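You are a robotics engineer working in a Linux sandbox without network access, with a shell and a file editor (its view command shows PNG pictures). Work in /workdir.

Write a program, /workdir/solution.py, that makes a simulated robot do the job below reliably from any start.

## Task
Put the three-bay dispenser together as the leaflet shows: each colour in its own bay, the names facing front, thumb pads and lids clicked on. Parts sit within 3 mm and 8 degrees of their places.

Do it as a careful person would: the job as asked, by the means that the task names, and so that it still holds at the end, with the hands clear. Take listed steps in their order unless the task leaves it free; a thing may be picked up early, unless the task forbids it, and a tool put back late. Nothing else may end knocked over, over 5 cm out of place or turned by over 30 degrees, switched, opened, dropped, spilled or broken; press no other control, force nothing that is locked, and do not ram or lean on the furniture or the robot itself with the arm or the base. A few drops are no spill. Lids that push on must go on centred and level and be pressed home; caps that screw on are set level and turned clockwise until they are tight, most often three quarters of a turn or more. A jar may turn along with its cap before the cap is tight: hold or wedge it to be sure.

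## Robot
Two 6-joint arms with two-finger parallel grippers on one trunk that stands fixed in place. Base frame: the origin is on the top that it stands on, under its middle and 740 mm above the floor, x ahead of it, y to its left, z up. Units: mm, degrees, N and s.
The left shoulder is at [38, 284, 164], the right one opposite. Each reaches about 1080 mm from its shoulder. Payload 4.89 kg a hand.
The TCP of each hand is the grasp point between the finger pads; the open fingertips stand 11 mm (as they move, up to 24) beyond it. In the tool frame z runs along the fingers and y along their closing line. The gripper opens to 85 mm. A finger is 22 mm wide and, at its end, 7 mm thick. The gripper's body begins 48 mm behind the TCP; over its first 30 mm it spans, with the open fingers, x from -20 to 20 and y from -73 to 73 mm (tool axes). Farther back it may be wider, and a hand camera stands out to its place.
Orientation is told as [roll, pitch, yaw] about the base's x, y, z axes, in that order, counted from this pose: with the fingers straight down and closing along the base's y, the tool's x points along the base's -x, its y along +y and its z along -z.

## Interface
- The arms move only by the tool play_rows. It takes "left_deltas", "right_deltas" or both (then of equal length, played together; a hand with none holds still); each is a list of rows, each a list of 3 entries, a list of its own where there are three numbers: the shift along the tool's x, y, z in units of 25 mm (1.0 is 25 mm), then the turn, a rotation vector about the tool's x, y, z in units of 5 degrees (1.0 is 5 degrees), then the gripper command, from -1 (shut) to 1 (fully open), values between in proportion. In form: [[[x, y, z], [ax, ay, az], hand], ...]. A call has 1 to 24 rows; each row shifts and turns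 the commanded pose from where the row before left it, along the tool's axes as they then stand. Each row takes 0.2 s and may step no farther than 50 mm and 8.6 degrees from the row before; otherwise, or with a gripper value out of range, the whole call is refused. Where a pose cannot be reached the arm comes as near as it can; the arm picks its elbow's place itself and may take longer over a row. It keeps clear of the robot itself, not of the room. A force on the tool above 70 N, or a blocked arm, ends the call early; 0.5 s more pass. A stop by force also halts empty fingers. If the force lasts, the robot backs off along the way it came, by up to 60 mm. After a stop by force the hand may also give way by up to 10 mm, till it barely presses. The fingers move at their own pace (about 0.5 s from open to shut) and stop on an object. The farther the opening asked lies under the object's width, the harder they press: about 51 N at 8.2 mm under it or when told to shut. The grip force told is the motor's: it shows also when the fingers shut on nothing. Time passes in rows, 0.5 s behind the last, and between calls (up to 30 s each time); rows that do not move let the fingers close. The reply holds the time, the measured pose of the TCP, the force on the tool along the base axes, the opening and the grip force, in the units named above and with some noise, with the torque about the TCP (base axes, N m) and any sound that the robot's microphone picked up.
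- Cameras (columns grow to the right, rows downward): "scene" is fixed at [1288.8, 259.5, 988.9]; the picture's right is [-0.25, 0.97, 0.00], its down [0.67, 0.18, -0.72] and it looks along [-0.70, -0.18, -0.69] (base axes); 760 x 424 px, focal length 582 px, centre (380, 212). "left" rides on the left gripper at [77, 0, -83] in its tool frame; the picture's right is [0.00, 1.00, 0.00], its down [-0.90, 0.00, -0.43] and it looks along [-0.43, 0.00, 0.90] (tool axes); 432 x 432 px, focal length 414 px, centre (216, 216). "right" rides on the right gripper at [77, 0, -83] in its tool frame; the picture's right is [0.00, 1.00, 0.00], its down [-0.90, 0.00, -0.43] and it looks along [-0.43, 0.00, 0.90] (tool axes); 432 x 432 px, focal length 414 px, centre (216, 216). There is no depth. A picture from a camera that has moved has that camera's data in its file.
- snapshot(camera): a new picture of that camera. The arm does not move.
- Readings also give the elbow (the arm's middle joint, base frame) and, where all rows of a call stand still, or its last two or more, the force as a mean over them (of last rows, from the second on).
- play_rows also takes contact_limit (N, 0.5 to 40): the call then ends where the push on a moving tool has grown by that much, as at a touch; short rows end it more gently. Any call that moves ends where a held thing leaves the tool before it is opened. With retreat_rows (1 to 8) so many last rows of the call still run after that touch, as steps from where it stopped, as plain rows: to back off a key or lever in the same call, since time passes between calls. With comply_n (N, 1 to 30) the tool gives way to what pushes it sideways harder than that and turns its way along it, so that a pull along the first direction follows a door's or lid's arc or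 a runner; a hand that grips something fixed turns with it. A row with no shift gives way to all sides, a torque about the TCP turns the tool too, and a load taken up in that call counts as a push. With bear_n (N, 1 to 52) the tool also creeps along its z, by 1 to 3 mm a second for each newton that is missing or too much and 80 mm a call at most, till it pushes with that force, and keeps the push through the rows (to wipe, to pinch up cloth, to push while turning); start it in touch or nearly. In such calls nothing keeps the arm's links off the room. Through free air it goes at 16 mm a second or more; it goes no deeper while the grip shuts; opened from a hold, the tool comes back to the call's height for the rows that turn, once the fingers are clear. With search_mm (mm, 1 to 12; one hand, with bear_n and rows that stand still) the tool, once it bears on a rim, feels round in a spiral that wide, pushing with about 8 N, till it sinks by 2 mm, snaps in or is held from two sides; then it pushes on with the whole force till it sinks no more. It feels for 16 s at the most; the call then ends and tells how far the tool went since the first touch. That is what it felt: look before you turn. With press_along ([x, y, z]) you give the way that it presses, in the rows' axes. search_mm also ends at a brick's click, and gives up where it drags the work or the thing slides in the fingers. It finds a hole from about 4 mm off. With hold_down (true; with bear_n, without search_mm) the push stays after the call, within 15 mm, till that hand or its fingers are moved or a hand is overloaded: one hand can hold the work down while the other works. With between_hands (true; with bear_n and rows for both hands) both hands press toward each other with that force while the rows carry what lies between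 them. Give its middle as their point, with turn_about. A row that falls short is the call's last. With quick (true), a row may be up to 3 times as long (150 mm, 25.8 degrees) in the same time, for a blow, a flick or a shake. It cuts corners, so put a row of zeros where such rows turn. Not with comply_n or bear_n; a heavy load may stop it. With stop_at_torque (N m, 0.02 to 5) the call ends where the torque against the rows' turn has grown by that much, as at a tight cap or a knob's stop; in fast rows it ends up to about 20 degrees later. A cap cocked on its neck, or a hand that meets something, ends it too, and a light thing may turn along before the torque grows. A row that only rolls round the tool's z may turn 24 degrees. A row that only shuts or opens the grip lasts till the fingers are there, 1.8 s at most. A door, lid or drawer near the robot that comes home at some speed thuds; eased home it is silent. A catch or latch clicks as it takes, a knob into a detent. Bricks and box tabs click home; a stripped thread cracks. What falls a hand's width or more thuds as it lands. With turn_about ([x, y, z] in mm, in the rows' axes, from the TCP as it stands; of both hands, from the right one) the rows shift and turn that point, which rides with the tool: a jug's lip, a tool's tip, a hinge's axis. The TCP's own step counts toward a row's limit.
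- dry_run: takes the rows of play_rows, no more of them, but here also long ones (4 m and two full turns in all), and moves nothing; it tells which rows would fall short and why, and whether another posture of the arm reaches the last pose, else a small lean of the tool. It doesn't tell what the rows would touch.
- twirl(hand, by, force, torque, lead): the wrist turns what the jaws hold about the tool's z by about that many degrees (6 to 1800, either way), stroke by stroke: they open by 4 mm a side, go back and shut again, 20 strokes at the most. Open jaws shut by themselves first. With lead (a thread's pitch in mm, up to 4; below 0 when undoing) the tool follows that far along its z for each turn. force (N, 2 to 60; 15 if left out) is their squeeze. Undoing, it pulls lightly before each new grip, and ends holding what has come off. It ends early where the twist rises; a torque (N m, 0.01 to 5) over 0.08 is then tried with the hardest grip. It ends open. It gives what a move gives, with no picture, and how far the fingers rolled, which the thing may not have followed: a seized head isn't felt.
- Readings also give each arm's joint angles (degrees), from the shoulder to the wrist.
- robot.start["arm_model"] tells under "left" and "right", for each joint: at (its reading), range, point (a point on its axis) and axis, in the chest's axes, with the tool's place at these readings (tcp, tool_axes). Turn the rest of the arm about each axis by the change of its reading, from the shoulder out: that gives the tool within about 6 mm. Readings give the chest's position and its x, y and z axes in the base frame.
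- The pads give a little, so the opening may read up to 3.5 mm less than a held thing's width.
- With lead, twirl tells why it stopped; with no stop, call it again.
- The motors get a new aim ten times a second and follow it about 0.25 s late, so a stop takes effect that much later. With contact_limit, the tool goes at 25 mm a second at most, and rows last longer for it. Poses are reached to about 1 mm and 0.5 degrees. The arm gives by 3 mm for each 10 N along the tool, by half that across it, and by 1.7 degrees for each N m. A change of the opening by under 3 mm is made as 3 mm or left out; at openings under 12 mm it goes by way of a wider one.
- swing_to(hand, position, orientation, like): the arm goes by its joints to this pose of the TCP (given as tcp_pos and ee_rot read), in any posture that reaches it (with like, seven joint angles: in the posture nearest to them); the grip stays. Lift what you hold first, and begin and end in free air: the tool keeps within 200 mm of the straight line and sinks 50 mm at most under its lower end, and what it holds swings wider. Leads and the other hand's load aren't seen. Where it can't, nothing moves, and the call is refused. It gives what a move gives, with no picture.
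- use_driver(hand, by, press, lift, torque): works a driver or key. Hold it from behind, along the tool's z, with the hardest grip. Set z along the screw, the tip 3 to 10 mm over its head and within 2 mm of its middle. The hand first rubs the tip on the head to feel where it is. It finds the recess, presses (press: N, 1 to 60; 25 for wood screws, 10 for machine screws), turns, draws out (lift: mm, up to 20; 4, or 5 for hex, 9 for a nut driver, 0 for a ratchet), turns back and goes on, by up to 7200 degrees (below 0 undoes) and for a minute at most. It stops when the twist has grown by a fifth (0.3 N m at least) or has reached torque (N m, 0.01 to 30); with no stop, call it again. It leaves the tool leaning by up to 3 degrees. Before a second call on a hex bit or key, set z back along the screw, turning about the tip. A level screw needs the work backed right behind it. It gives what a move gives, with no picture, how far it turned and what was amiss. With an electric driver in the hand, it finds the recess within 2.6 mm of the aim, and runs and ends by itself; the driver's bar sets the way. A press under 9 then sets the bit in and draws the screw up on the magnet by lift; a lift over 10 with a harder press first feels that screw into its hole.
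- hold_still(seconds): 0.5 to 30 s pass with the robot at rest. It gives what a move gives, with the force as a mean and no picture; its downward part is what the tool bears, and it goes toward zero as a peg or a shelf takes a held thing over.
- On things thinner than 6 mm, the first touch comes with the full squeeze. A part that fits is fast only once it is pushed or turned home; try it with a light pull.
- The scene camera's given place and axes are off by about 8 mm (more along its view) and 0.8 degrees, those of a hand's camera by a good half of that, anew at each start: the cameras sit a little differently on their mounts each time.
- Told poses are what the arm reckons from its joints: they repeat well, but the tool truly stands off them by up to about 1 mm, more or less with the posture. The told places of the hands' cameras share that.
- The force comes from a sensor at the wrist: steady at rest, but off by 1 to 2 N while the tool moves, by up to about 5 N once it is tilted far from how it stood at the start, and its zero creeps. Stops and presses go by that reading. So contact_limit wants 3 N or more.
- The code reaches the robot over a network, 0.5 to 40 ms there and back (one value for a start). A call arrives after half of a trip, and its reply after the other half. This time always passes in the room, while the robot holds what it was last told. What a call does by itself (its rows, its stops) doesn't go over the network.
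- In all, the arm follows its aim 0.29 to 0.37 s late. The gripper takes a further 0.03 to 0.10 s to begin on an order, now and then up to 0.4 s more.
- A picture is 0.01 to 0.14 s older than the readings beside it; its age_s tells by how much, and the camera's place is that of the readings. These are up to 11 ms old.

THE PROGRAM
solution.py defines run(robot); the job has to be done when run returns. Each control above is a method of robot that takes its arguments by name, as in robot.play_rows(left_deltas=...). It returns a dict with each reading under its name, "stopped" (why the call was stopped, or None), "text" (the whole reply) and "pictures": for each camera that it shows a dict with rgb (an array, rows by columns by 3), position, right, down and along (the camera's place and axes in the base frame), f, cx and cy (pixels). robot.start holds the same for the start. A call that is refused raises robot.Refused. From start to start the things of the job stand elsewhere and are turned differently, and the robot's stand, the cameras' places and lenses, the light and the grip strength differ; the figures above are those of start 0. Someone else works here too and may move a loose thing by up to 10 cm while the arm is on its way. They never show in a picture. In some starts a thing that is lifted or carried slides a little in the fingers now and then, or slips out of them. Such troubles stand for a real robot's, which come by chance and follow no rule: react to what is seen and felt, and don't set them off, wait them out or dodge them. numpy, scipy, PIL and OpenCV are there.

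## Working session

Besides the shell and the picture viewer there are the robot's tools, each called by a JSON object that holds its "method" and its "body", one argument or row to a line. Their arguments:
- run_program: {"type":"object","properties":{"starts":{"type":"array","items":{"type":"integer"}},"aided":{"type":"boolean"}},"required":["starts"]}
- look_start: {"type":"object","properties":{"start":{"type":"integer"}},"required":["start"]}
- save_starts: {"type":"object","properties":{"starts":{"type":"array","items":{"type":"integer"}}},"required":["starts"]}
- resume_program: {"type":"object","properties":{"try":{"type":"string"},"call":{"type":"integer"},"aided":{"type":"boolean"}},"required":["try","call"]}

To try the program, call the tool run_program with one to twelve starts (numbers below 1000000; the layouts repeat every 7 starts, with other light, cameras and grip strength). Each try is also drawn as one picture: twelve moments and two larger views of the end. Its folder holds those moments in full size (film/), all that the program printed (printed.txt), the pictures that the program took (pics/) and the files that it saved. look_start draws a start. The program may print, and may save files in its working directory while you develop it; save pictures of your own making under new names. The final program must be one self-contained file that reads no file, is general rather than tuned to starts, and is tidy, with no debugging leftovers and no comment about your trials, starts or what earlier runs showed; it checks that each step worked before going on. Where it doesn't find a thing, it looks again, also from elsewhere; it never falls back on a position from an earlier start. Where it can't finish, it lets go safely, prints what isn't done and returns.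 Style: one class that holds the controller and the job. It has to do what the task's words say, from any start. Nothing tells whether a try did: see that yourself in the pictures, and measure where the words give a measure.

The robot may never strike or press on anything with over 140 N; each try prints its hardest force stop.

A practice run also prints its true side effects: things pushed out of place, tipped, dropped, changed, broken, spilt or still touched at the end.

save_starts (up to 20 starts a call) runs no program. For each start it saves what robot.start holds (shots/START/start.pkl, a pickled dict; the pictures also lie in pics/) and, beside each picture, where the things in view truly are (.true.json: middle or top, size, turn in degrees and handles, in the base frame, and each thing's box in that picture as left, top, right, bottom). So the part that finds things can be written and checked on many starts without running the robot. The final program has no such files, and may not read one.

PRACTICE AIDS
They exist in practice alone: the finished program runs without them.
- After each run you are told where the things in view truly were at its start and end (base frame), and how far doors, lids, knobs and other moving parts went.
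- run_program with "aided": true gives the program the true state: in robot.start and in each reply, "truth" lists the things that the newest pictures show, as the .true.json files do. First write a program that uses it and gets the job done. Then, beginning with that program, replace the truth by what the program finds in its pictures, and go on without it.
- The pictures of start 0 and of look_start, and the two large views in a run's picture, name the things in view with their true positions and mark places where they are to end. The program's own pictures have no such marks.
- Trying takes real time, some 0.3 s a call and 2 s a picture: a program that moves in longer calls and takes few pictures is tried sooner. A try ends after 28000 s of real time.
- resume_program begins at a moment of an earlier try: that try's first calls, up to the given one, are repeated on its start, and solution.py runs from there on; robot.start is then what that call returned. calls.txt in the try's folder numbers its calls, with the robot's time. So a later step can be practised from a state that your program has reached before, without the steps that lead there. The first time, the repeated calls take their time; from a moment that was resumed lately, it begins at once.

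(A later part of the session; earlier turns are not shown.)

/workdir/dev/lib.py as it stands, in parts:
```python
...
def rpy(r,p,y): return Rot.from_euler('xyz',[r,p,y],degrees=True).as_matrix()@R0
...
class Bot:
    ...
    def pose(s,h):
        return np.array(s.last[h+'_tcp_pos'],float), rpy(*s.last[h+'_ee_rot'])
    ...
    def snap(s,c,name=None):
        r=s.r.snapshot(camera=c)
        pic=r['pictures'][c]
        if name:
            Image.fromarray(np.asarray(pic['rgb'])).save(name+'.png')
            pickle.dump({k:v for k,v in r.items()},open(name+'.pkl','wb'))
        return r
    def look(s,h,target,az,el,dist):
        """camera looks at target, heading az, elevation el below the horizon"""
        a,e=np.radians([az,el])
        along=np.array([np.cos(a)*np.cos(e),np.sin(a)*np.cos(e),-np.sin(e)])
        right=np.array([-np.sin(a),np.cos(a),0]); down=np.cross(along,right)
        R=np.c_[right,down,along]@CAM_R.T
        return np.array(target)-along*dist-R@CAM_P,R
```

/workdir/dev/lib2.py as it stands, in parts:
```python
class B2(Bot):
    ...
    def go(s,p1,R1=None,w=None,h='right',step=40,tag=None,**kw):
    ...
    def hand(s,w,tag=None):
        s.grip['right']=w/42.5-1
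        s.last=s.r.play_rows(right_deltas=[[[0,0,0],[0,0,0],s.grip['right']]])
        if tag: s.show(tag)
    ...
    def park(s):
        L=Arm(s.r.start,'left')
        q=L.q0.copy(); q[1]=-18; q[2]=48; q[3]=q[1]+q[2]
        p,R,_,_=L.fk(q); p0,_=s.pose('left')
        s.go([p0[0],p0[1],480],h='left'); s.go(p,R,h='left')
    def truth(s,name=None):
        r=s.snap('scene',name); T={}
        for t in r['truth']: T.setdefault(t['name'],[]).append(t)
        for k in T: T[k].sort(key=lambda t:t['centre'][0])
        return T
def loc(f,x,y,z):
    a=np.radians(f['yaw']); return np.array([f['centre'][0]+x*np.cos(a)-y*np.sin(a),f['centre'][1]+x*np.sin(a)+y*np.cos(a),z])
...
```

View /tmp/m.png

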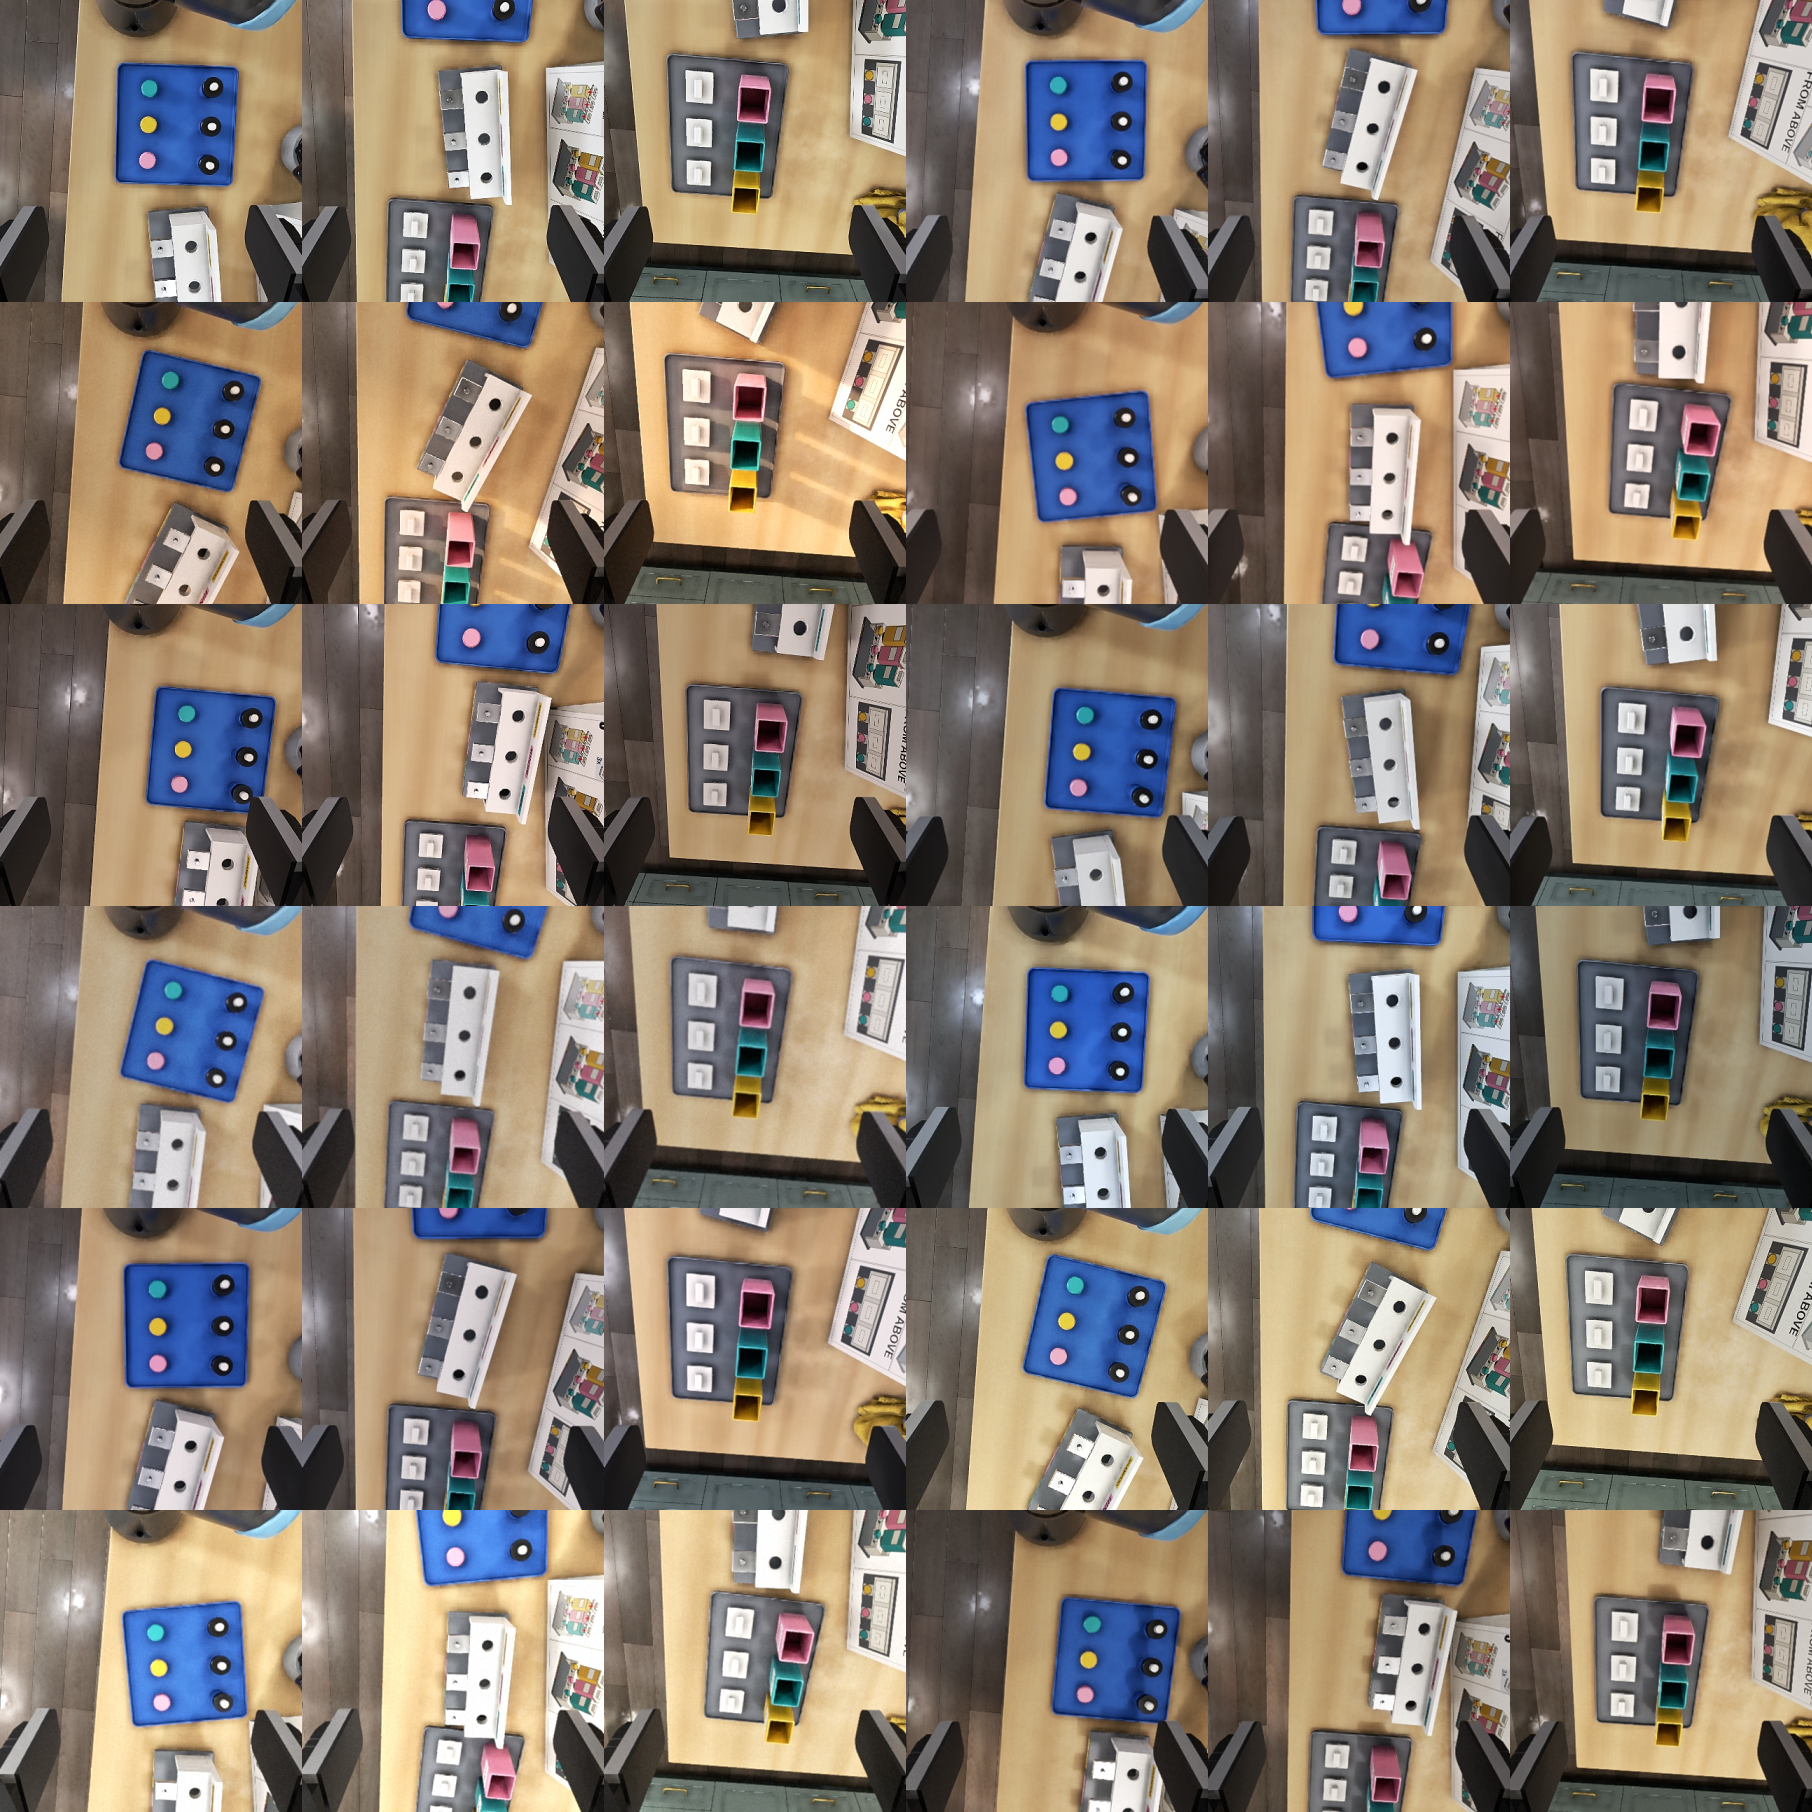

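```bash
cd /workdir && cat > dev/e8.py <<'EOF'
import sys
UP=np.array([0,0,1.])
def run(robot):
    out=sys.stdout; sys.stdout=open('log.txt','w',buffering=1)
    try: work(robot,out)
    finally: sys.stdout=out
def work(robot,out):
    b=B2(robot); b.park(); T=b.truth(); f=T['dispenser frame'][0]; data=[]
    def note(*a): print(*a,file=out); print('NOTE',*a)
    def see(tag,cam='right'):
        r=b.snap(cam); data.append((tag,r['pictures'][cam],b.last['right_tcp_pos'],b.last['right_ee_rot'],b.last['right_gripper_width'],r['truth']))
        pickle.dump(data,open('data.pkl','wb')); return r['truth']
    def near(L,t,p):
        c=[u for u in L if u['name']==t['name']]
        return min(c,key=lambda u:np.linalg.norm(np.array(u['centre'])-p)) if c else None
    def job(name,t,ztip,w,yaw,tilt,dst,zdst,yaw2,travel,lead,press):
        nonlocal f
        print('=====',name)
        R=rpy(0,tilt,yaw); ext=23.8 if w<40 else 21.4
        back=-R[:,2]*ext
        for k in range(3):
            p=np.array(t['centre'][:2]+[ztip])+back
            b.go([*b.cmd['right'][0][:2],travel]); b.go([*p[:2],travel],R,w=w+16); b.go(p+UP*60)
            u=near(see(name+'_pre'),t,t['centre'])
            if u is None or np.linalg.norm(np.array(u['centre'])-t['centre'])>20: u=near(see(name+'_scene','scene'),t,t['centre'])
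            if u is None: note(name,'lost'); return
            if np.linalg.norm(np.array(u['centre'])-t['centre'])<3: break
            note(name,'moved',b.last['t'],t['centre'],t['yaw'],u['centre'],u['yaw'],u['tilt']); 
            if 'chamber' in t['name']: R=rpy(0,tilt,u['yaw']); back=-R[:,2]*ext
            t=u
        b.go(p,step=10,tag='at part')
        b.hand(0,'shut')
        def rel(tag):
            pp,RR=b.pose('right'); u=near(see(name+'_'+tag),t,pp)
            if u is None: print(tag,'unseen'); return np.full(3,99.),None
            d=RR.T@(np.array(u['centre'])-pp); print(tag,d.round(1),u['yaw'],u['tilt']); return d,u
        pp,RR=b.pose('right'); d0=RR.T@(np.array(t['centre'])-pp); print('grasp',d0.round(1))
        if abs(b.last['right_gripper_width']-w)>3: note(name,'width',b.last['right_gripper_width'])
        b.go([*p[:2],travel],tag='lift')
        R=rpy(0,tilt,yaw2); q=loc(f,dst[0],dst[1],zdst)-R[:,2]*ext
        if not b.last['stopped']: b.go([*q[:2],travel],R,tag='carry')
        if not b.last['stopped']: b.go(q+UP*(lead+4),tag='above')
        st=b.last['stopped']; d,u=rel('above')
        if st or b.last['right_gripper_width']<w-4:
            note(name,'STOP',b.last['t'],b.last['right_tcp_pos'],str(st)[:120],b.last.get('heard')); b.hand(85); b.last=robot.hold_still(seconds=2)
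            note([(v['centre'],v['yaw'],v['tilt']) for v in see(name+'_scene','scene') if v['name']==t['name']]); b.go(b.cmd['right'][0]+UP*60); see(name+'_fallen'); return
        if np.linalg.norm((d-d0)[[0,2]])>1.8 or u['tilt']>2: note(name,'slid',(d-d0).round(1),u['tilt'])
        g=[v for v in data[-1][-1] if v['name']=='dispenser frame']
        if g and np.linalg.norm(np.array(g[0]['centre'])-f['centre'])>2: note('frame moved',f['centre'],g[0]['centre']); f=g[0]
        e=loc(f,*dst,0)-u['centre']; e[2]=0; q=q+e
        b.go(q+UP*(lead+2)); b.go(q-UP*3,step=4,contact_limit=5,tag='touch')
        z=b.cmd['right'][0][2]; ok=not press
        for k in range(20):
            if not press and b.last['right_tcp_pos'][2]<q[2]+1.5: break
            z-=3; b.go([*q[:2],z],tag='press')
            if 'heard' in b.last: ok=True; break
            if b.last['right_ft_force'][2]>(50 if press else 15): break
        if not ok: note(name,'no snap')
        b.go([*q[:2],b.last['right_tcp_pos'][2]],tag='relax')
        b.hand(w+12,'open'); b.go(b.cmd['right'][0]+UP*60,tag='up'); print(near(see(name+'_done'),t,q))
    fy=f['yaw']; base=np.array([60,-420])
    def polar(t): d=np.array(t['centre'][:2])-base; return np.hypot(*d),np.degrees(np.arctan2(d[1],d[0]))
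    for i,t in enumerate(T['dispenser pump'][::-1]):
        r,a=polar(t); tilt=0 if r>230 else 10; e=11*np.sin(np.radians(tilt))
        job(f'pump{i}',t,48.5+e,34,t['yaw']+20 if tilt==0 else a,tilt,(70-70*i,12.8),82.5+e,fy-90,200,42,0)
    for i,(n,x) in enumerate([('pink',0),('yellow',-70),('teal',70)]):
        t=T[n+' thumb pad'][0];r,a=polar(t);tilt=0 if r>270 else 10 if r>210 else 20 if r>160 else 30;e=11*np.sin(np.radians(tilt))
        job(n,t,8+e,30,a,tilt,(x,-38.7),80.5+e,fy-90,150,12,1)
    for n,x,tilt in [('rinse',0,0),('gel',70,-15),('shampoo',-70,-25)]:
        t=T[n+' chamber'][0]
        job(n,t,78,50,t['yaw'],tilt,(x,12.8),78+88,fy,310,12,0)
    for i,(x,tilt) in enumerate([(70,-10),(0,-20),(-70,-30)]):
        t=T['chamber lid'][i];e=11*np.sin(np.radians(-tilt))
        job(f'lid{i}',t,17.5+e,14,t['yaw'],tilt,(x,12.8),17.5+181+e,fy,270,8,1)
    b.go([420,-100,330],rpy(0,0,fy+90),w=85)
    p,R=b.look('right',loc(f,0,0,130),fy+90,40,330); b.go(p,R); see('end')
EOF
cat dev/lib.py dev/kin.py dev/lib2.py dev/e8.py > solution.py
```

```text
(no output)
```

{"method": "run_program", "body": {
  "starts": [0,1,2,4,5,6,7,8,9,10,11,12],
  "aided": true
}}

```text
start 0: the program ran to its end; ended at 277 s after 239 calls; force stops 0; side effects: none; picture: runs/010_start0/film.png
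truly, at the start (base frame, mm): dispenser frame middle [324.0, 20.0, 56.0], turned 55.0 degrees; dispenser pump middle [76.0, -207.0, 37.0], turned 48.0 degrees; shampoo chamber middle [601.0, 297.0, 54.0], turned 45.0 degrees; dispenser pump middle [119.0, -159.0, 37.0], turned 48.0 degrees; rinse chamber middle [474.0, 170.0, 54.0], turned 45.0 degrees; dispenser pump middle [163.0, -111.0, 37.0], turned 48.0 degrees; gel chamber middle [537.0, 233.0, 54.0], turned 45.0 degrees; chamber lid middle [544.0, 99.0, 17.0], turned 45.0 degrees; yellow thumb pad middle [197.0, -230.0, 13.0], turned 48.0 degrees; chamber lid middle [608.0, 163.0, 17.0], turned 45.0 degrees; pink thumb pad middle [241.0, -181.0, 13.0], turned 48.0 degrees; chamber lid middle [672.0, 226.0, 17.0], turned 45.0 degrees; teal thumb pad middle [153.0, -278.0, 13.0], turned 48.0 degrees; dispenser tray middle [573.0, 198.0, 6.0], turned 45.0 degrees; dispenser leaflet middle [189.0, 244.0, 133.0], turned 56.0 degrees
truly, at the end (base frame, mm): dispenser frame middle [324.0, 21.0, 56.0], turned 55.0 degrees; dispenser pump middle [274.0, -30.0, 71.0], turned -72.0 degrees; shampoo chamber middle [274.0, -31.0, 142.0], turned 55.0 degrees; dispenser pump middle [313.0, 27.0, 71.0], turned -55.0 degrees; rinse chamber middle [313.0, 27.0, 142.0], turned 55.0 degrees; dispenser pump middle [354.0, 85.0, 71.0], turned -49.0 degrees; gel chamber middle [353.0, 84.0, 142.0], turned 55.0 degrees; chamber lid middle [353.0, 84.0, 198.0], turned 55.0 degrees; yellow thumb pad middle [316.0, -59.0, 86.0], turned -48.0 degrees; chamber lid middle [313.0, 27.0, 198.0], turned 55.0 degrees; pink thumb pad middle [356.0, -2.0, 86.0], turned -47.0 degrees; chamber lid middle [274.0, -31.0, 198.0], turned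 55.0 degrees; teal thumb pad middle [396.0, 55.0, 85.0], turned -45.0 degrees; dispenser tray middle [573.0, 198.0, 6.0], turned 45.0 degrees; dispenser fittings tray middle [160.0, -196.0, 16.0], turned 48.0 degrees; dispenser leaflet middle [189.0, 244.0, 133.0], turned 56.0 degrees
pink no snap

start 1: the program ran to its end; ended at 280 s after 239 calls; force stops 0; side effects: none; picture: runs/010_start1/film.png
truly, at the start (base frame, mm): dispenser frame middle [333.0, -14.0, 56.0], turned 36.0 degrees; dispenser pump middle [65.0, -211.0, 37.0], turned 51.0 degrees; shampoo chamber middle [601.0, 297.0, 54.0], turned 45.0 degrees; dispenser pump middle [106.0, -161.0, 37.0], turned 51.0 degrees; rinse chamber middle [474.0, 170.0, 54.0], turned 45.0 degrees; dispenser pump middle [147.0, -110.0, 37.0], turned 51.0 degrees; gel chamber middle [537.0, 233.0, 54.0], turned 45.0 degrees; chamber lid middle [544.0, 99.0, 17.0], turned 45.0 degrees; yellow thumb pad middle [188.0, -227.0, 13.0], turned 51.0 degrees; chamber lid middle [608.0, 163.0, 17.0], turned 45.0 degrees; pink thumb pad middle [229.0, -176.0, 13.0], turned 51.0 degrees; chamber lid middle [672.0, 226.0, 17.0], turned 45.0 degrees; teal thumb pad middle [146.0, -277.0, 13.0], turned 51.0 degrees; dispenser tray middle [573.0, 198.0, 6.0], turned 45.0 degrees; dispenser leaflet middle [207.0, 257.0, 133.0], turned 44.0 degrees
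truly, at the end (base frame, mm): dispenser frame middle [333.0, -14.0, 56.0], turned 36.0 degrees; dispenser pump middle [269.0, -45.0, 71.0], turned -92.0 degrees; shampoo chamber middle [268.0, -45.0, 142.0], turned 36.0 degrees; dispenser pump middle [326.0, -3.0, 71.0], turned -73.0 degrees; rinse chamber middle [326.0, -3.0, 142.0], turned 36.0 degrees; dispenser pump middle [382.0, 38.0, 71.0], turned -74.0 degrees; gel chamber middle [382.0, 38.0, 142.0], turned 36.0 degrees; chamber lid middle [382.0, 38.0, 198.0], turned 36.0 degrees; yellow thumb pad middle [300.0, -87.0, 85.0], turned -62.0 degrees; chamber lid middle [326.0, -3.0, 198.0], turned 36.0 degrees; pink thumb pad middle [356.0, -46.0, 86.0], turned -64.0 degrees; chamber lid middle [268.0, -45.0, 198.0], turned 36.0 degrees; teal thumb pad middle [413.0, -4.0, 85.0], turned -63.0 degrees; dispenser fittings tray middle [148.0, -195.0, 16.0], turned 51.0 degrees
pump1 slid [-0.9  1.1 -0.4] 3

start 2: the program ran to its end; ended at 268 s after 225 calls; force stops 0; side effects: none; picture: runs/010_start2/film.png
truly, at the start (base frame, mm): dispenser frame middle [337.0, 8.0, 56.0], turned 24.0 degrees; dispenser pump middle [57.0, -184.0, 37.0], turned 37.0 degrees; shampoo chamber middle [608.0, 287.0, 54.0], turned 46.0 degrees; dispenser pump middle [109.0, -145.0, 37.0], turned 37.0 degrees; rinse chamber middle [481.0, 159.0, 54.0], turned 46.0 degrees; dispenser pump middle [161.0, -106.0, 37.0], turned 37.0 degrees; gel chamber middle [544.0, 223.0, 54.0], turned 46.0 degrees; chamber lid middle [553.0, 89.0, 17.0], turned 46.0 degrees; yellow thumb pad middle [173.0, -229.0, 13.0], turned 37.0 degrees; chamber lid middle [616.0, 153.0, 17.0], turned 46.0 degrees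; pink thumb pad middle [224.0, -190.0, 13.0], turned 37.0 degrees; chamber lid middle [679.0, 217.0, 17.0], turned 46.0 degrees; teal thumb pad middle [121.0, -268.0, 13.0], turned 37.0 degrees; dispenser leaflet middle [177.0, 245.0, 133.0], turned 38.0 degrees; dispenser tray middle [580.0, 188.0, 6.0], turned 46.0 degrees
truly, at the end (base frame, mm): dispenser frame middle [337.0, 8.0, 56.0], turned 24.0 degrees; dispenser pump middle [268.0, -9.0, 71.0], turned -86.0 degrees; shampoo chamber middle [268.0, -9.0, 142.0], turned 24.0 degrees; dispenser pump middle [332.0, 19.0, 71.0], turned -86.0 degrees; rinse chamber middle [332.0, 20.0, 142.0], turned 24.0 degrees; dispenser pump middle [396.0, 48.0, 71.0], turned -86.0 degrees; gel chamber middle [396.0, 49.0, 142.0], turned 24.0 degrees; chamber lid middle [396.0, 49.0, 198.0], turned 24.0 degrees; yellow thumb pad middle [289.0, -57.0, 85.0], turned -89.0 degrees; chamber lid middle [332.0, 20.0, 198.0], turned 24.0 degrees; pink thumb pad middle [353.0, -28.0, 85.0], turned -84.0 degrees; chamber lid middle [268.0, -9.0, 198.0], turned 24.0 degrees; teal thumb pad middle [417.0, 0.0, 85.0], turned -97.0 degrees; dispenser fittings tray middle [142.0, -189.0, 16.0], turned 37.0 degrees

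start 4: the program ran to its end; ended at 278 s after 228 calls; force stops 0; side effects: none; picture: runs/010_start4/film.png
truly, at the start (base frame, mm): dispenser frame middle [311.0, 72.0, 56.0], turned 44.0 degrees; dispenser pump middle [65.0, -128.0, 37.0], turned 45.0 degrees; shampoo chamber middle [616.0, 356.0, 54.0], turned 45.0 degrees; dispenser pump middle [111.0, -82.0, 37.0], turned 45.0 degrees; rinse chamber middle [489.0, 227.0, 54.0], turned 45.0 degrees; dispenser pump middle [157.0, -37.0, 37.0], turned 45.0 degrees; gel chamber middle [552.0, 291.0, 54.0], turned 45.0 degrees; chamber lid middle [560.0, 157.0, 17.0], turned 45.0 degrees; yellow thumb pad middle [185.0, -157.0, 13.0], turned 45.0 degrees; chamber lid middle [624.0, 221.0, 17.0], turned 45.0 degrees; pink thumb pad middle [231.0, -111.0, 13.0], turned 45.0 degrees; chamber lid middle [687.0, 285.0, 17.0], turned 45.0 degrees; teal thumb pad middle [138.0, -203.0, 13.0], turned 45.0 degrees; dispenser leaflet middle [240.0, 300.0, 133.0], turned 56.0 degrees; dispenser tray middle [588.0, 256.0, 6.0], turned 45.0 degrees
truly, at the end (base frame, mm): dispenser frame middle [311.0, 72.0, 56.0], turned 44.0 degrees; dispenser pump middle [252.0, 32.0, 71.0], turned -65.0 degrees; shampoo chamber middle [252.0, 32.0, 142.0], turned 44.0 degrees; dispenser pump middle [302.0, 81.0, 71.0], turned -66.0 degrees; rinse chamber middle [302.0, 80.0, 142.0], turned 44.0 degrees; dispenser pump middle [353.0, 130.0, 71.0], turned -66.0 degrees; gel chamber middle [352.0, 130.0, 142.0], turned 44.0 degrees; chamber lid middle [352.0, 130.0, 198.0], turned 44.0 degrees; yellow thumb pad middle [288.0, -5.0, 85.0], turned -65.0 degrees; chamber lid middle [302.0, 80.0, 198.0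], turned 44.0 degrees; pink thumb pad middle [338.0, 44.0, 85.0], turned -62.0 degrees; chamber lid middle [252.0, 32.0, 198.0], turned 44.0 degrees; teal thumb pad middle [389.0, 92.0, 85.0], turned -72.0 degrees; dispenser fittings tray middle [149.0, -121.0, 16.0], turned 45.0 degrees; dispenser leaflet middle [240.0, 300.0, 133.0], turned 56.0 degrees; dispenser tray middle [588.0, 256.0, 6.0], turned 45.0 degrees

start 5: the program ran to its end; ended at 277 s after 244 calls; force stops 0; side effects: none; picture: runs/010_start5/film.png
truly, at the start (base frame, mm): dispenser frame middle [350.0, 49.0, 56.0], turned 57.0 degrees; dispenser pump middle [70.0, -138.0, 37.0], turned 45.0 degrees; shampoo chamber middle [601.0, 368.0, 54.0], turned 45.0 degrees; dispenser pump middle [116.0, -92.0, 37.0], turned 45.0 degrees; rinse chamber middle [474.0, 240.0, 54.0], turned 45.0 degrees; dispenser pump middle [162.0, -46.0, 37.0], turned 45.0 degrees; gel chamber middle [537.0, 304.0, 54.0], turned 45.0 degrees; chamber lid middle [544.0, 170.0, 17.0], turned 45.0 degrees; yellow thumb pad middle [190.0, -166.0, 13.0], turned 45.0 degrees; chamber lid middle [608.0, 233.0, 17.0], turned 45.0 degrees; pink thumb pad middle [236.0, -120.0, 13.0], turned 45.0 degrees; chamber lid middle [672.0, 297.0, 17.0], turned 45.0 degrees; teal thumb pad middle [144.0, -212.0, 13.0], turned 45.0 degrees; dispenser leaflet middle [146.0, 238.0, 133.0], turned 53.0 degrees; dispenser tray middle [573.0, 269.0, 6.0], turned 45.0 degrees
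truly, at the end (base frame, mm): dispenser frame middle [350.0, 49.0, 56.0], turned 57.0 degrees; dispenser pump middle [301.0, -3.0, 71.0], turned -51.0 degrees; shampoo chamber middle [301.0, -3.0, 142.0], turned 58.0 degrees; dispenser pump middle [339.0, 56.0, 71.0], turned -53.0 degrees; rinse chamber middle [338.0, 55.0, 142.0], turned 57.0 degrees; dispenser pump middle [377.0, 114.0, 71.0], turned -53.0 degrees; gel chamber middle [378.0, 114.0, 142.0], turned 57.0 degrees; chamber lid middle [378.0, 114.0, 198.0], turned 57.0 degrees; yellow thumb pad middle [345.0, -32.0, 85.0], turned -51.0 degrees; chamber lid middle [338.0, 55.0, 198.0], turned 57.0 degrees; pink thumb pad middle [383.0, 27.0, 85.0], turned -48.0 degrees; chamber lid middle [301.0, -3.0, 198.0], turned 58.0 degrees; teal thumb pad middle [421.0, 86.0, 85.0], turned -56.0 degrees; dispenser tray middle [573.0, 269.0, 6.0], turned 45.0 degrees; dispenser fittings tray middle [155.0, -131.0, 16.0], turned 45.0 degrees

start 6: the program ran to its end; ended at 290 s after 242 calls; force stops 0; side effects: none; picture: runs/010_start6/film.png
truly, at the start (base frame, mm): dispenser frame middle [343.0, -14.0, 56.0], turned 45.0 degrees; dispenser pump middle [62.0, -175.0, 37.0], turned 37.0 degrees; shampoo chamber middle [601.0, 297.0, 54.0], turned 45.0 degrees; dispenser pump middle [114.0, -136.0, 37.0], turned 37.0 degrees; rinse chamber middle [474.0, 170.0, 54.0], turned 45.0 degrees; dispenser pump middle [166.0, -96.0, 37.0], turned 37.0 degrees; gel chamber middle [537.0, 233.0, 54.0], turned 45.0 degrees; chamber lid middle [544.0, 99.0, 17.0], turned 45.0 degrees; yellow thumb pad middle [177.0, -219.0, 13.0], turned 37.0 degrees; chamber lid middle [608.0, 163.0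, 17.0], turned 45.0 degrees; pink thumb pad middle [229.0, -180.0, 13.0], turned 37.0 degrees; chamber lid middle [672.0, 226.0, 17.0], turned 45.0 degrees; teal thumb pad middle [125.0, -258.0, 13.0], turned 37.0 degrees; dispenser tray middle [573.0, 198.0, 6.0], turned 45.0 degrees; dispenser leaflet middle [181.0, 237.0, 133.0], turned 51.0 degrees
truly, at the end (base frame, mm): dispenser frame middle [343.0, -14.0, 56.0], turned 45.0 degrees; dispenser pump middle [285.0, -55.0, 71.0], turned -67.0 degrees; shampoo chamber middle [285.0, -54.0, 142.0], turned 45.0 degrees; dispenser pump middle [334.0, -5.0, 71.0], turned -65.0 degrees; rinse chamber middle [334.0, -5.0, 142.0], turned 45.0 degrees; dispenser pump middle [384.0, 44.0, 71.0], turned -65.0 degrees; gel chamber middle [384.0, 45.0, 142.0], turned 45.0 degrees; chamber lid middle [384.0, 45.0, 198.0], turned 45.0 degrees; yellow thumb pad middle [322.0, -92.0, 85.0], turned -68.0 degrees; chamber lid middle [334.0, -5.0, 198.0], turned 45.0 degrees; pink thumb pad middle [371.0, -42.0, 85.0], turned -62.0 degrees; chamber lid middle [285.0, -54.0, 198.0], turned 45.0 degrees; teal thumb pad middle [186.0, -193.0, 13.0], turned 34.0 degrees; dispenser fittings tray middle [147.0, -179.0, 16.0], turned 37.0 degrees
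teal width 0.0
teal STOP 153.6 [426.0, 1.8, 122.7] None None
[([186.0, -193.0, 13.0], 34.0, 0)]

start 7: the program ran to its end; ended at 264 s after 230 calls; force stops 0; side effects: none; picture: runs/010_start7/film.png
truly, at the start (base frame, mm): dispenser frame middle [324.0, 20.0, 56.0], turned 55.0 degrees; dispenser pump middle [76.0, -207.0, 37.0], turned 48.0 degrees; shampoo chamber middle [601.0, 297.0, 54.0], turned 45.0 degrees; dispenser pump middle [119.0, -159.0, 37.0], turned 48.0 degrees; rinse chamber middle [474.0, 170.0, 54.0], turned 45.0 degrees; dispenser pump middle [163.0, -111.0, 37.0], turned 48.0 degrees; gel chamber middle [537.0, 233.0, 54.0], turned 45.0 degrees; chamber lid middle [544.0, 99.0, 17.0], turned 45.0 degrees; yellow thumb pad middle [197.0, -230.0, 13.0], turned 48.0 degrees; chamber lid middle [608.0, 163.0, 17.0], turned 45.0 degrees; pink thumb pad middle [241.0, -181.0, 13.0], turned 48.0 degrees; chamber lid middle [672.0, 226.0, 17.0], turned 45.0 degrees; teal thumb pad middle [153.0, -278.0, 13.0], turned 48.0 degrees; dispenser tray middle [573.0, 198.0, 6.0], turned 45.0 degrees; dispenser leaflet middle [189.0, 244.0, 133.0], turned 56.0 degrees
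truly, at the end (base frame, mm): dispenser frame middle [324.0, 20.0, 56.0], turned 55.0 degrees; dispenser pump middle [273.0, -30.0, 71.0], turned -73.0 degrees; shampoo chamber middle [273.0, -30.0, 142.0], turned 55.0 degrees; dispenser pump middle [314.0, 28.0, 71.0], turned -55.0 degrees; rinse chamber middle [314.0, 28.0, 142.0], turned 55.0 degrees; dispenser pump middle [354.0, 85.0, 71.0], turned -55.0 degrees; gel chamber middle [353.0, 84.0, 142.0], turned 55.0 degrees; chamber lid middle [353.0, 84.0, 198.0], turned 55.0 degrees; yellow thumb pad middle [316.0, -60.0, 86.0], turned -48.0 degrees; chamber lid middle [314.0, 28.0, 198.0], turned 55.0 degrees; pink thumb pad middle [356.0, -2.0, 85.0], turned -40.0 degrees; chamber lid middle [273.0, -30.0, 198.0], turned 55.0 degrees; teal thumb pad middle [396.0, 55.0, 86.0], turned -48.0 degrees; dispenser tray middle [573.0, 198.0, 6.0], turned 45.0 degrees; dispenser fittings tray middle [160.0, -196.0, 16.0], turned 48.0 degrees; dispenser leaflet middle [189.0, 244.0, 133.0], turned 56.0 degrees
yellow no snap
teal no snap

start 8: the program ran to its end; ended at 284 s after 247 calls; force stops 0; side effects: none; picture: runs/010_start8/film.png
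truly, at the start (base frame, mm): dispenser frame middle [333.0, -14.0, 56.0], turned 36.0 degrees; dispenser pump middle [65.0, -211.0, 37.0], turned 51.0 degrees; shampoo chamber middle [601.0, 297.0, 54.0], turned 45.0 degrees; dispenser pump middle [106.0, -161.0, 37.0], turned 51.0 degrees; rinse chamber middle [474.0, 170.0, 54.0], turned 45.0 degrees; dispenser pump middle [147.0, -110.0, 37.0], turned 51.0 degrees; gel chamber middle [537.0, 233.0, 54.0], turned 45.0 degrees; chamber lid middle [544.0, 99.0, 17.0], turned 45.0 degrees; yellow thumb pad middle [188.0, -227.0, 13.0], turned 51.0 degrees; chamber lid middle [608.0, 163.0, 17.0], turned 45.0 degrees; pink thumb pad middle [229.0, -176.0, 13.0], turned 51.0 degrees; chamber lid middle [672.0, 226.0, 17.0], turned 45.0 degrees; teal thumb pad middle [146.0, -277.0, 13.0], turned 51.0 degrees; dispenser tray middle [573.0, 198.0, 6.0], turned 45.0 degrees; dispenser leaflet middle [207.0, 257.0, 133.0], turned 44.0 degrees
truly, at the end (base frame, mm): dispenser frame middle [333.0, -14.0, 56.0], turned 36.0 degrees; dispenser pump middle [269.0, -45.0, 71.0], turned -91.0 degrees; shampoo chamber middle [269.0, -45.0, 142.0], turned 36.0 degrees; dispenser pump middle [325.0, -4.0, 71.0], turned -64.0 degrees; rinse chamber middle [486.0, 165.0, 54.0], turned 47.0 degrees; dispenser pump middle [382.0, 38.0, 71.0], turned -74.0 degrees; gel chamber middle [382.0, 38.0, 142.0], turned 36.0 degrees; chamber lid middle [568.0, 109.0, 17.0], turned 44.0 degrees; yellow thumb pad middle [300.0, -87.0, 85.0], turned -61.0 degrees; chamber lid middle [326.0, -3.0, 117.0], turned 36.0 degrees; pink thumb pad middle [356.0, -46.0, 85.0], turned -59.0 degrees; chamber lid middle [269.0, -45.0, 198.0],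 turned 36.0 degrees; teal thumb pad middle [413.0, -4.0, 85.0], turned -64.0 degrees; dispenser fittings tray middle [149.0, -195.0, 16.0], turned 51.0 degrees
truly, parts that move: brown carton back bottom flap turns from 90 (shut) to 0 (open) degrees: 0 at the start, 0 to 0 on the way, 0 at the end; brown carton left bottom flap turns from 90 (shut) to 0 (open) degrees: 0 at the start, 0 to 0 on the way, 0 at the end; brown carton front bottom flap turns from 90 (shut) to 0 (open) degrees: 0 at the start, 0 to 0 on the way, 0 at the end
rinse STOP 160.5 [473.9, 169.7, 245.8] stopped in row 5 (right hand): the held thing left the tool; the commanded pose is now the measured one None
[([486.0, 165.0, 54.0], 47.0, 0)]
lid0 width 0.0
lid0 STOP 218.2 [378.0, 34.2, 236.5] None None
[([568.0, 109.0, 17.0], 44.0, 0), ([608.0, 163.0, 17.0], 45.0, 0), ([672.0, 226.0, 17.0], 45.0, 0)]
lid1 no snap
lid2 slid [ 0.6 -0.4  1.8] 2

start 9: the program ran to its end; ended at 301 s after 250 calls; force stops 0; side effects: none; picture: runs/010_start9/film.png
truly, at the start (base frame, mm): dispenser frame middle [337.0, 8.0, 56.0], turned 24.0 degrees; dispenser pump middle [57.0, -184.0, 37.0], turned 37.0 degrees; shampoo chamber middle [608.0, 287.0, 54.0], turned 46.0 degrees; dispenser pump middle [109.0, -145.0, 37.0], turned 37.0 degrees; rinse chamber middle [481.0, 159.0, 54.0], turned 46.0 degrees; dispenser pump middle [161.0, -106.0, 37.0], turned 37.0 degrees; gel chamber middle [544.0, 223.0, 54.0], turned 46.0 degrees; chamber lid middle [553.0, 89.0, 17.0], turned 46.0 degrees; yellow thumb pad middle [173.0, -229.0, 13.0], turned 37.0 degrees; chamber lid middle [616.0, 153.0, 17.0], turned 46.0 degrees; pink thumb pad middle [224.0, -190.0, 13.0], turned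 37.0 degrees; chamber lid middle [679.0, 217.0, 17.0], turned 46.0 degrees; teal thumb pad middle [121.0, -268.0, 13.0], turned 37.0 degrees; dispenser leaflet middle [177.0, 245.0, 133.0], turned 38.0 degrees; dispenser tray middle [580.0, 188.0, 6.0], turned 46.0 degrees
truly, at the end (base frame, mm): dispenser frame middle [337.0, 8.0, 56.0], turned 24.0 degrees; dispenser pump middle [268.0, -9.0, 71.0], turned -85.0 degrees; shampoo chamber middle [267.0, -9.0, 142.0], turned 24.0 degrees; dispenser pump middle [331.0, 20.0, 71.0], turned -86.0 degrees; rinse chamber middle [411.0, 230.0, 31.0], turned 39.0 degrees; dispenser pump middle [396.0, 49.0, 71.0], turned -86.0 degrees; gel chamber middle [396.0, 48.0, 142.0], turned 24.0 degrees; chamber lid middle [396.0, 48.0, 198.0], turned 24.0 degrees; yellow thumb pad middle [289.0, -56.0, 85.0], turned -89.0 degrees; chamber lid middle [331.0, 21.0, 117.0], turned 24.0 degrees; pink thumb pad middle [353.0, -27.0, 86.0], turned -85.0 degrees; chamber lid middle [267.0, -9.0, 198.0], turned 24.0 degrees; teal thumb pad middle [417.0, 1.0, 86.0], turned -95.0 degrees; dispenser fittings tray middle [142.0, -189.0, 16.0], turned 37.0 degrees
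pink no snap
teal no snap
rinse STOP 172.4 [479.4, 158.9, 307.1] stopped in row 6 (right hand): the held thing left the tool; the commanded pose is now the measured one thud
[([411.0, 230.0, 31.0], 39.0, 97)]
lid1 no snap

start 10: the program ran to its end; ended at 290 s after 257 calls; force stops 0; side effects: none; picture: runs/010_start10/film.png
truly, at the start (base frame, mm): dispenser frame middle [371.0, 73.0, 56.0], turned 49.0 degrees; dispenser pump middle [107.0, -164.0, 37.0], turned 56.0 degrees; shampoo chamber middle [591.0, 382.0, 54.0], turned 44.0 degrees; dispenser pump middle [144.0, -111.0, 37.0], turned 56.0 degrees; rinse chamber middle [461.0, 258.0, 54.0], turned 44.0 degrees; dispenser pump middle [180.0, -57.0, 37.0], turned 56.0 degrees; gel chamber middle [526.0, 320.0, 54.0], turned 44.0 degrees; chamber lid middle [531.0, 186.0, 17.0], turned 44.0 degrees; yellow thumb pad middle [231.0, -170.0, 13.0], turned 56.0 degrees; chamber lid middle [596.0, 248.0, 17.0], turned 44.0 degrees; pink thumb pad middle [267.0, -116.0, 13.0], turned 56.0 degrees; chamber lid middle [661.0, 310.0, 17.0], turned 44.0 degrees; teal thumb pad middle [194.0, -223.0, 13.0], turned 56.0 degrees; dispenser tray middle [561.0, 284.0, 6.0], turned 44.0 degrees; dispenser leaflet middle [201.0, 248.0, 133.0], turned 56.0 degrees
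truly, at the end (base frame, mm): dispenser frame middle [371.0, 73.0, 56.0], turned 49.0 degrees; dispenser pump middle [315.0, 28.0, 71.0], turned -61.0 degrees; shampoo chamber middle [315.0, 28.0, 142.0], turned 49.0 degrees; dispenser pump middle [361.0, 82.0, 71.0], turned -61.0 degrees; rinse chamber middle [361.0, 81.0, 142.0], turned 49.0 degrees; dispenser pump middle [407.0, 134.0, 71.0], turned -61.0 degrees; gel chamber middle [407.0, 134.0, 142.0], turned 49.0 degrees; chamber lid middle [407.0, 134.0, 198.0], turned 49.0 degrees; yellow thumb pad middle [354.0, -6.0, 86.0], turned -41.0 degrees; chamber lid middle [361.0, 81.0, 198.0], turned 49.0 degrees; pink thumb pad middle [400.0, 47.0, 86.0], turned -34.0 degrees; chamber lid middle [315.0, 28.0, 198.0], turned 49.0 degrees; teal thumb pad middle [447.0, 99.0, 85.0], turned -41.0 degrees; dispenser fittings tray middle [189.0, -141.0, 16.0], turned 56.0 degrees; dispenser tray middle [561.0, 284.0, 6.0], turned 44.0 degrees; dispenser leaflet middle [201.0, 248.0, 133.0], turned 56.0 degrees
pink no snap
yellow no snap

start 11: the program ran to its end; ended at 289 s after 233 calls; force stops 0; side effects: none; picture: runs/010_start11/film.png
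truly, at the start (base frame, mm): dispenser frame middle [311.0, 72.0, 56.0], turned 44.0 degrees; dispenser pump middle [65.0, -128.0, 37.0], turned 45.0 degrees; shampoo chamber middle [616.0, 356.0, 54.0], turned 45.0 degrees; dispenser pump middle [111.0, -82.0, 37.0], turned 45.0 degrees; rinse chamber middle [489.0, 227.0, 54.0], turned 45.0 degrees; dispenser pump middle [157.0, -37.0, 37.0], turned 45.0 degrees; gel chamber middle [552.0, 291.0, 54.0], turned 45.0 degrees; chamber lid middle [560.0, 157.0, 17.0], turned 45.0 degrees; yellow thumb pad middle [185.0, -157.0, 13.0], turned 45.0 degrees; chamber lid middle [624.0, 221.0, 17.0], turned 45.0 degrees; pink thumb pad middle [231.0, -111.0, 13.0], turned 45.0 degrees; chamber lid middle [687.0, 285.0, 17.0], turned 45.0 degrees; teal thumb pad middle [138.0, -203.0, 13.0], turned 45.0 degrees; dispenser tray middle [588.0, 256.0, 6.0], turned 45.0 degrees; dispenser leaflet middle [240.0, 300.0, 133.0], turned 56.0 degrees
truly, at the end (base frame, mm): dispenser frame middle [311.0, 72.0, 56.0], turned 44.0 degrees; dispenser pump middle [252.0, 33.0, 71.0], turned -57.0 degrees; shampoo chamber middle [252.0, 33.0, 142.0], turned 44.0 degrees; dispenser pump middle [303.0, 81.0, 71.0], turned -67.0 degrees; rinse chamber middle [302.0, 80.0, 142.0], turned 44.0 degrees; dispenser pump middle [353.0, 130.0, 71.0], turned -66.0 degrees; gel chamber middle [352.0, 129.0, 142.0], turned 44.0 degrees; chamber lid middle [352.0, 129.0, 198.0], turned 44.0 degrees; yellow thumb pad middle [288.0, -5.0, 85.0], turned -65.0 degrees; chamber lid middle [302.0, 80.0, 198.0], turned 44.0 degrees; pink thumb pad middle [338.0, 44.0, 85.0], turned -63.0 degrees; chamber lid middle [252.0, 33.0, 198.0], turned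 44.0 degrees; teal thumb pad middle [389.0, 92.0, 85.0], turned -72.0 degrees; dispenser fittings tray middle [149.0, -122.0, 16.0], turned 45.0 degrees; dispenser leaflet middle [240.0, 300.0, 133.0], turned 56.0 degrees

start 12: the program ran to its end; ended at 292 s after 249 calls; force stops 0; side effects: none; picture: runs/010_start12/film.png
truly, at the start (base frame, mm): dispenser frame middle [350.0, 49.0, 56.0], turned 57.0 degrees; dispenser pump middle [70.0, -138.0, 37.0], turned 45.0 degrees; shampoo chamber middle [601.0, 368.0, 54.0], turned 45.0 degrees; dispenser pump middle [116.0, -92.0, 37.0], turned 45.0 degrees; rinse chamber middle [474.0, 240.0, 54.0], turned 45.0 degrees; dispenser pump middle [162.0, -46.0, 37.0], turned 45.0 degrees; gel chamber middle [537.0, 304.0, 54.0], turned 45.0 degrees; chamber lid middle [544.0, 170.0, 17.0], turned 45.0 degrees; yellow thumb pad middle [190.0, -166.0, 13.0], turned 45.0 degrees; chamber lid middle [608.0, 233.0, 17.0], turned 45.0 degrees; pink thumb pad middle [236.0, -120.0, 13.0], turned 45.0 degrees; chamber lid middle [672.0, 297.0, 17.0], turned 45.0 degrees; teal thumb pad middle [144.0, -212.0, 13.0], turned 45.0 degrees; dispenser leaflet middle [146.0, 238.0, 133.0], turned 53.0 degrees; dispenser tray middle [573.0, 269.0, 6.0], turned 45.0 degrees
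truly, at the end (base frame, mm): dispenser frame middle [350.0, 49.0, 56.0], turned 57.0 degrees; dispenser pump middle [301.0, -4.0, 71.0], turned -52.0 degrees; shampoo chamber middle [301.0, -4.0, 142.0], turned 57.0 degrees; dispenser pump middle [339.0, 56.0, 71.0], turned -52.0 degrees; rinse chamber middle [340.0, 56.0, 142.0], turned 57.0 degrees; dispenser pump middle [377.0, 114.0, 71.0], turned -52.0 degrees; gel chamber middle [377.0, 114.0, 142.0], turned 57.0 degrees; chamber lid middle [377.0, 114.0, 198.0], turned 57.0 degrees; yellow thumb pad middle [345.0, -31.0, 86.0], turned -52.0 degrees; chamber lid middle [340.0, 56.0, 198.0], turned 57.0 degrees; pink thumb pad middle [383.0, 27.0, 85.0], turned -48.0 degrees; chamber lid middle [301.0, -4.0, 198.0], turned 57.0 degrees; teal thumb pad middle [421.0, 86.0, 85.0], turned -61.0 degrees; dispenser tray middle [573.0, 269.0, 6.0], turned 45.0 degrees; dispenser fittings tray middle [155.0, -131.0, 16.0], turned 45.0 degrees
pump2 slid [-0.5  1.6 -0. ] 3
yellow no snap
rinse slid [ 0.3 -0.4  4.4] 0
```

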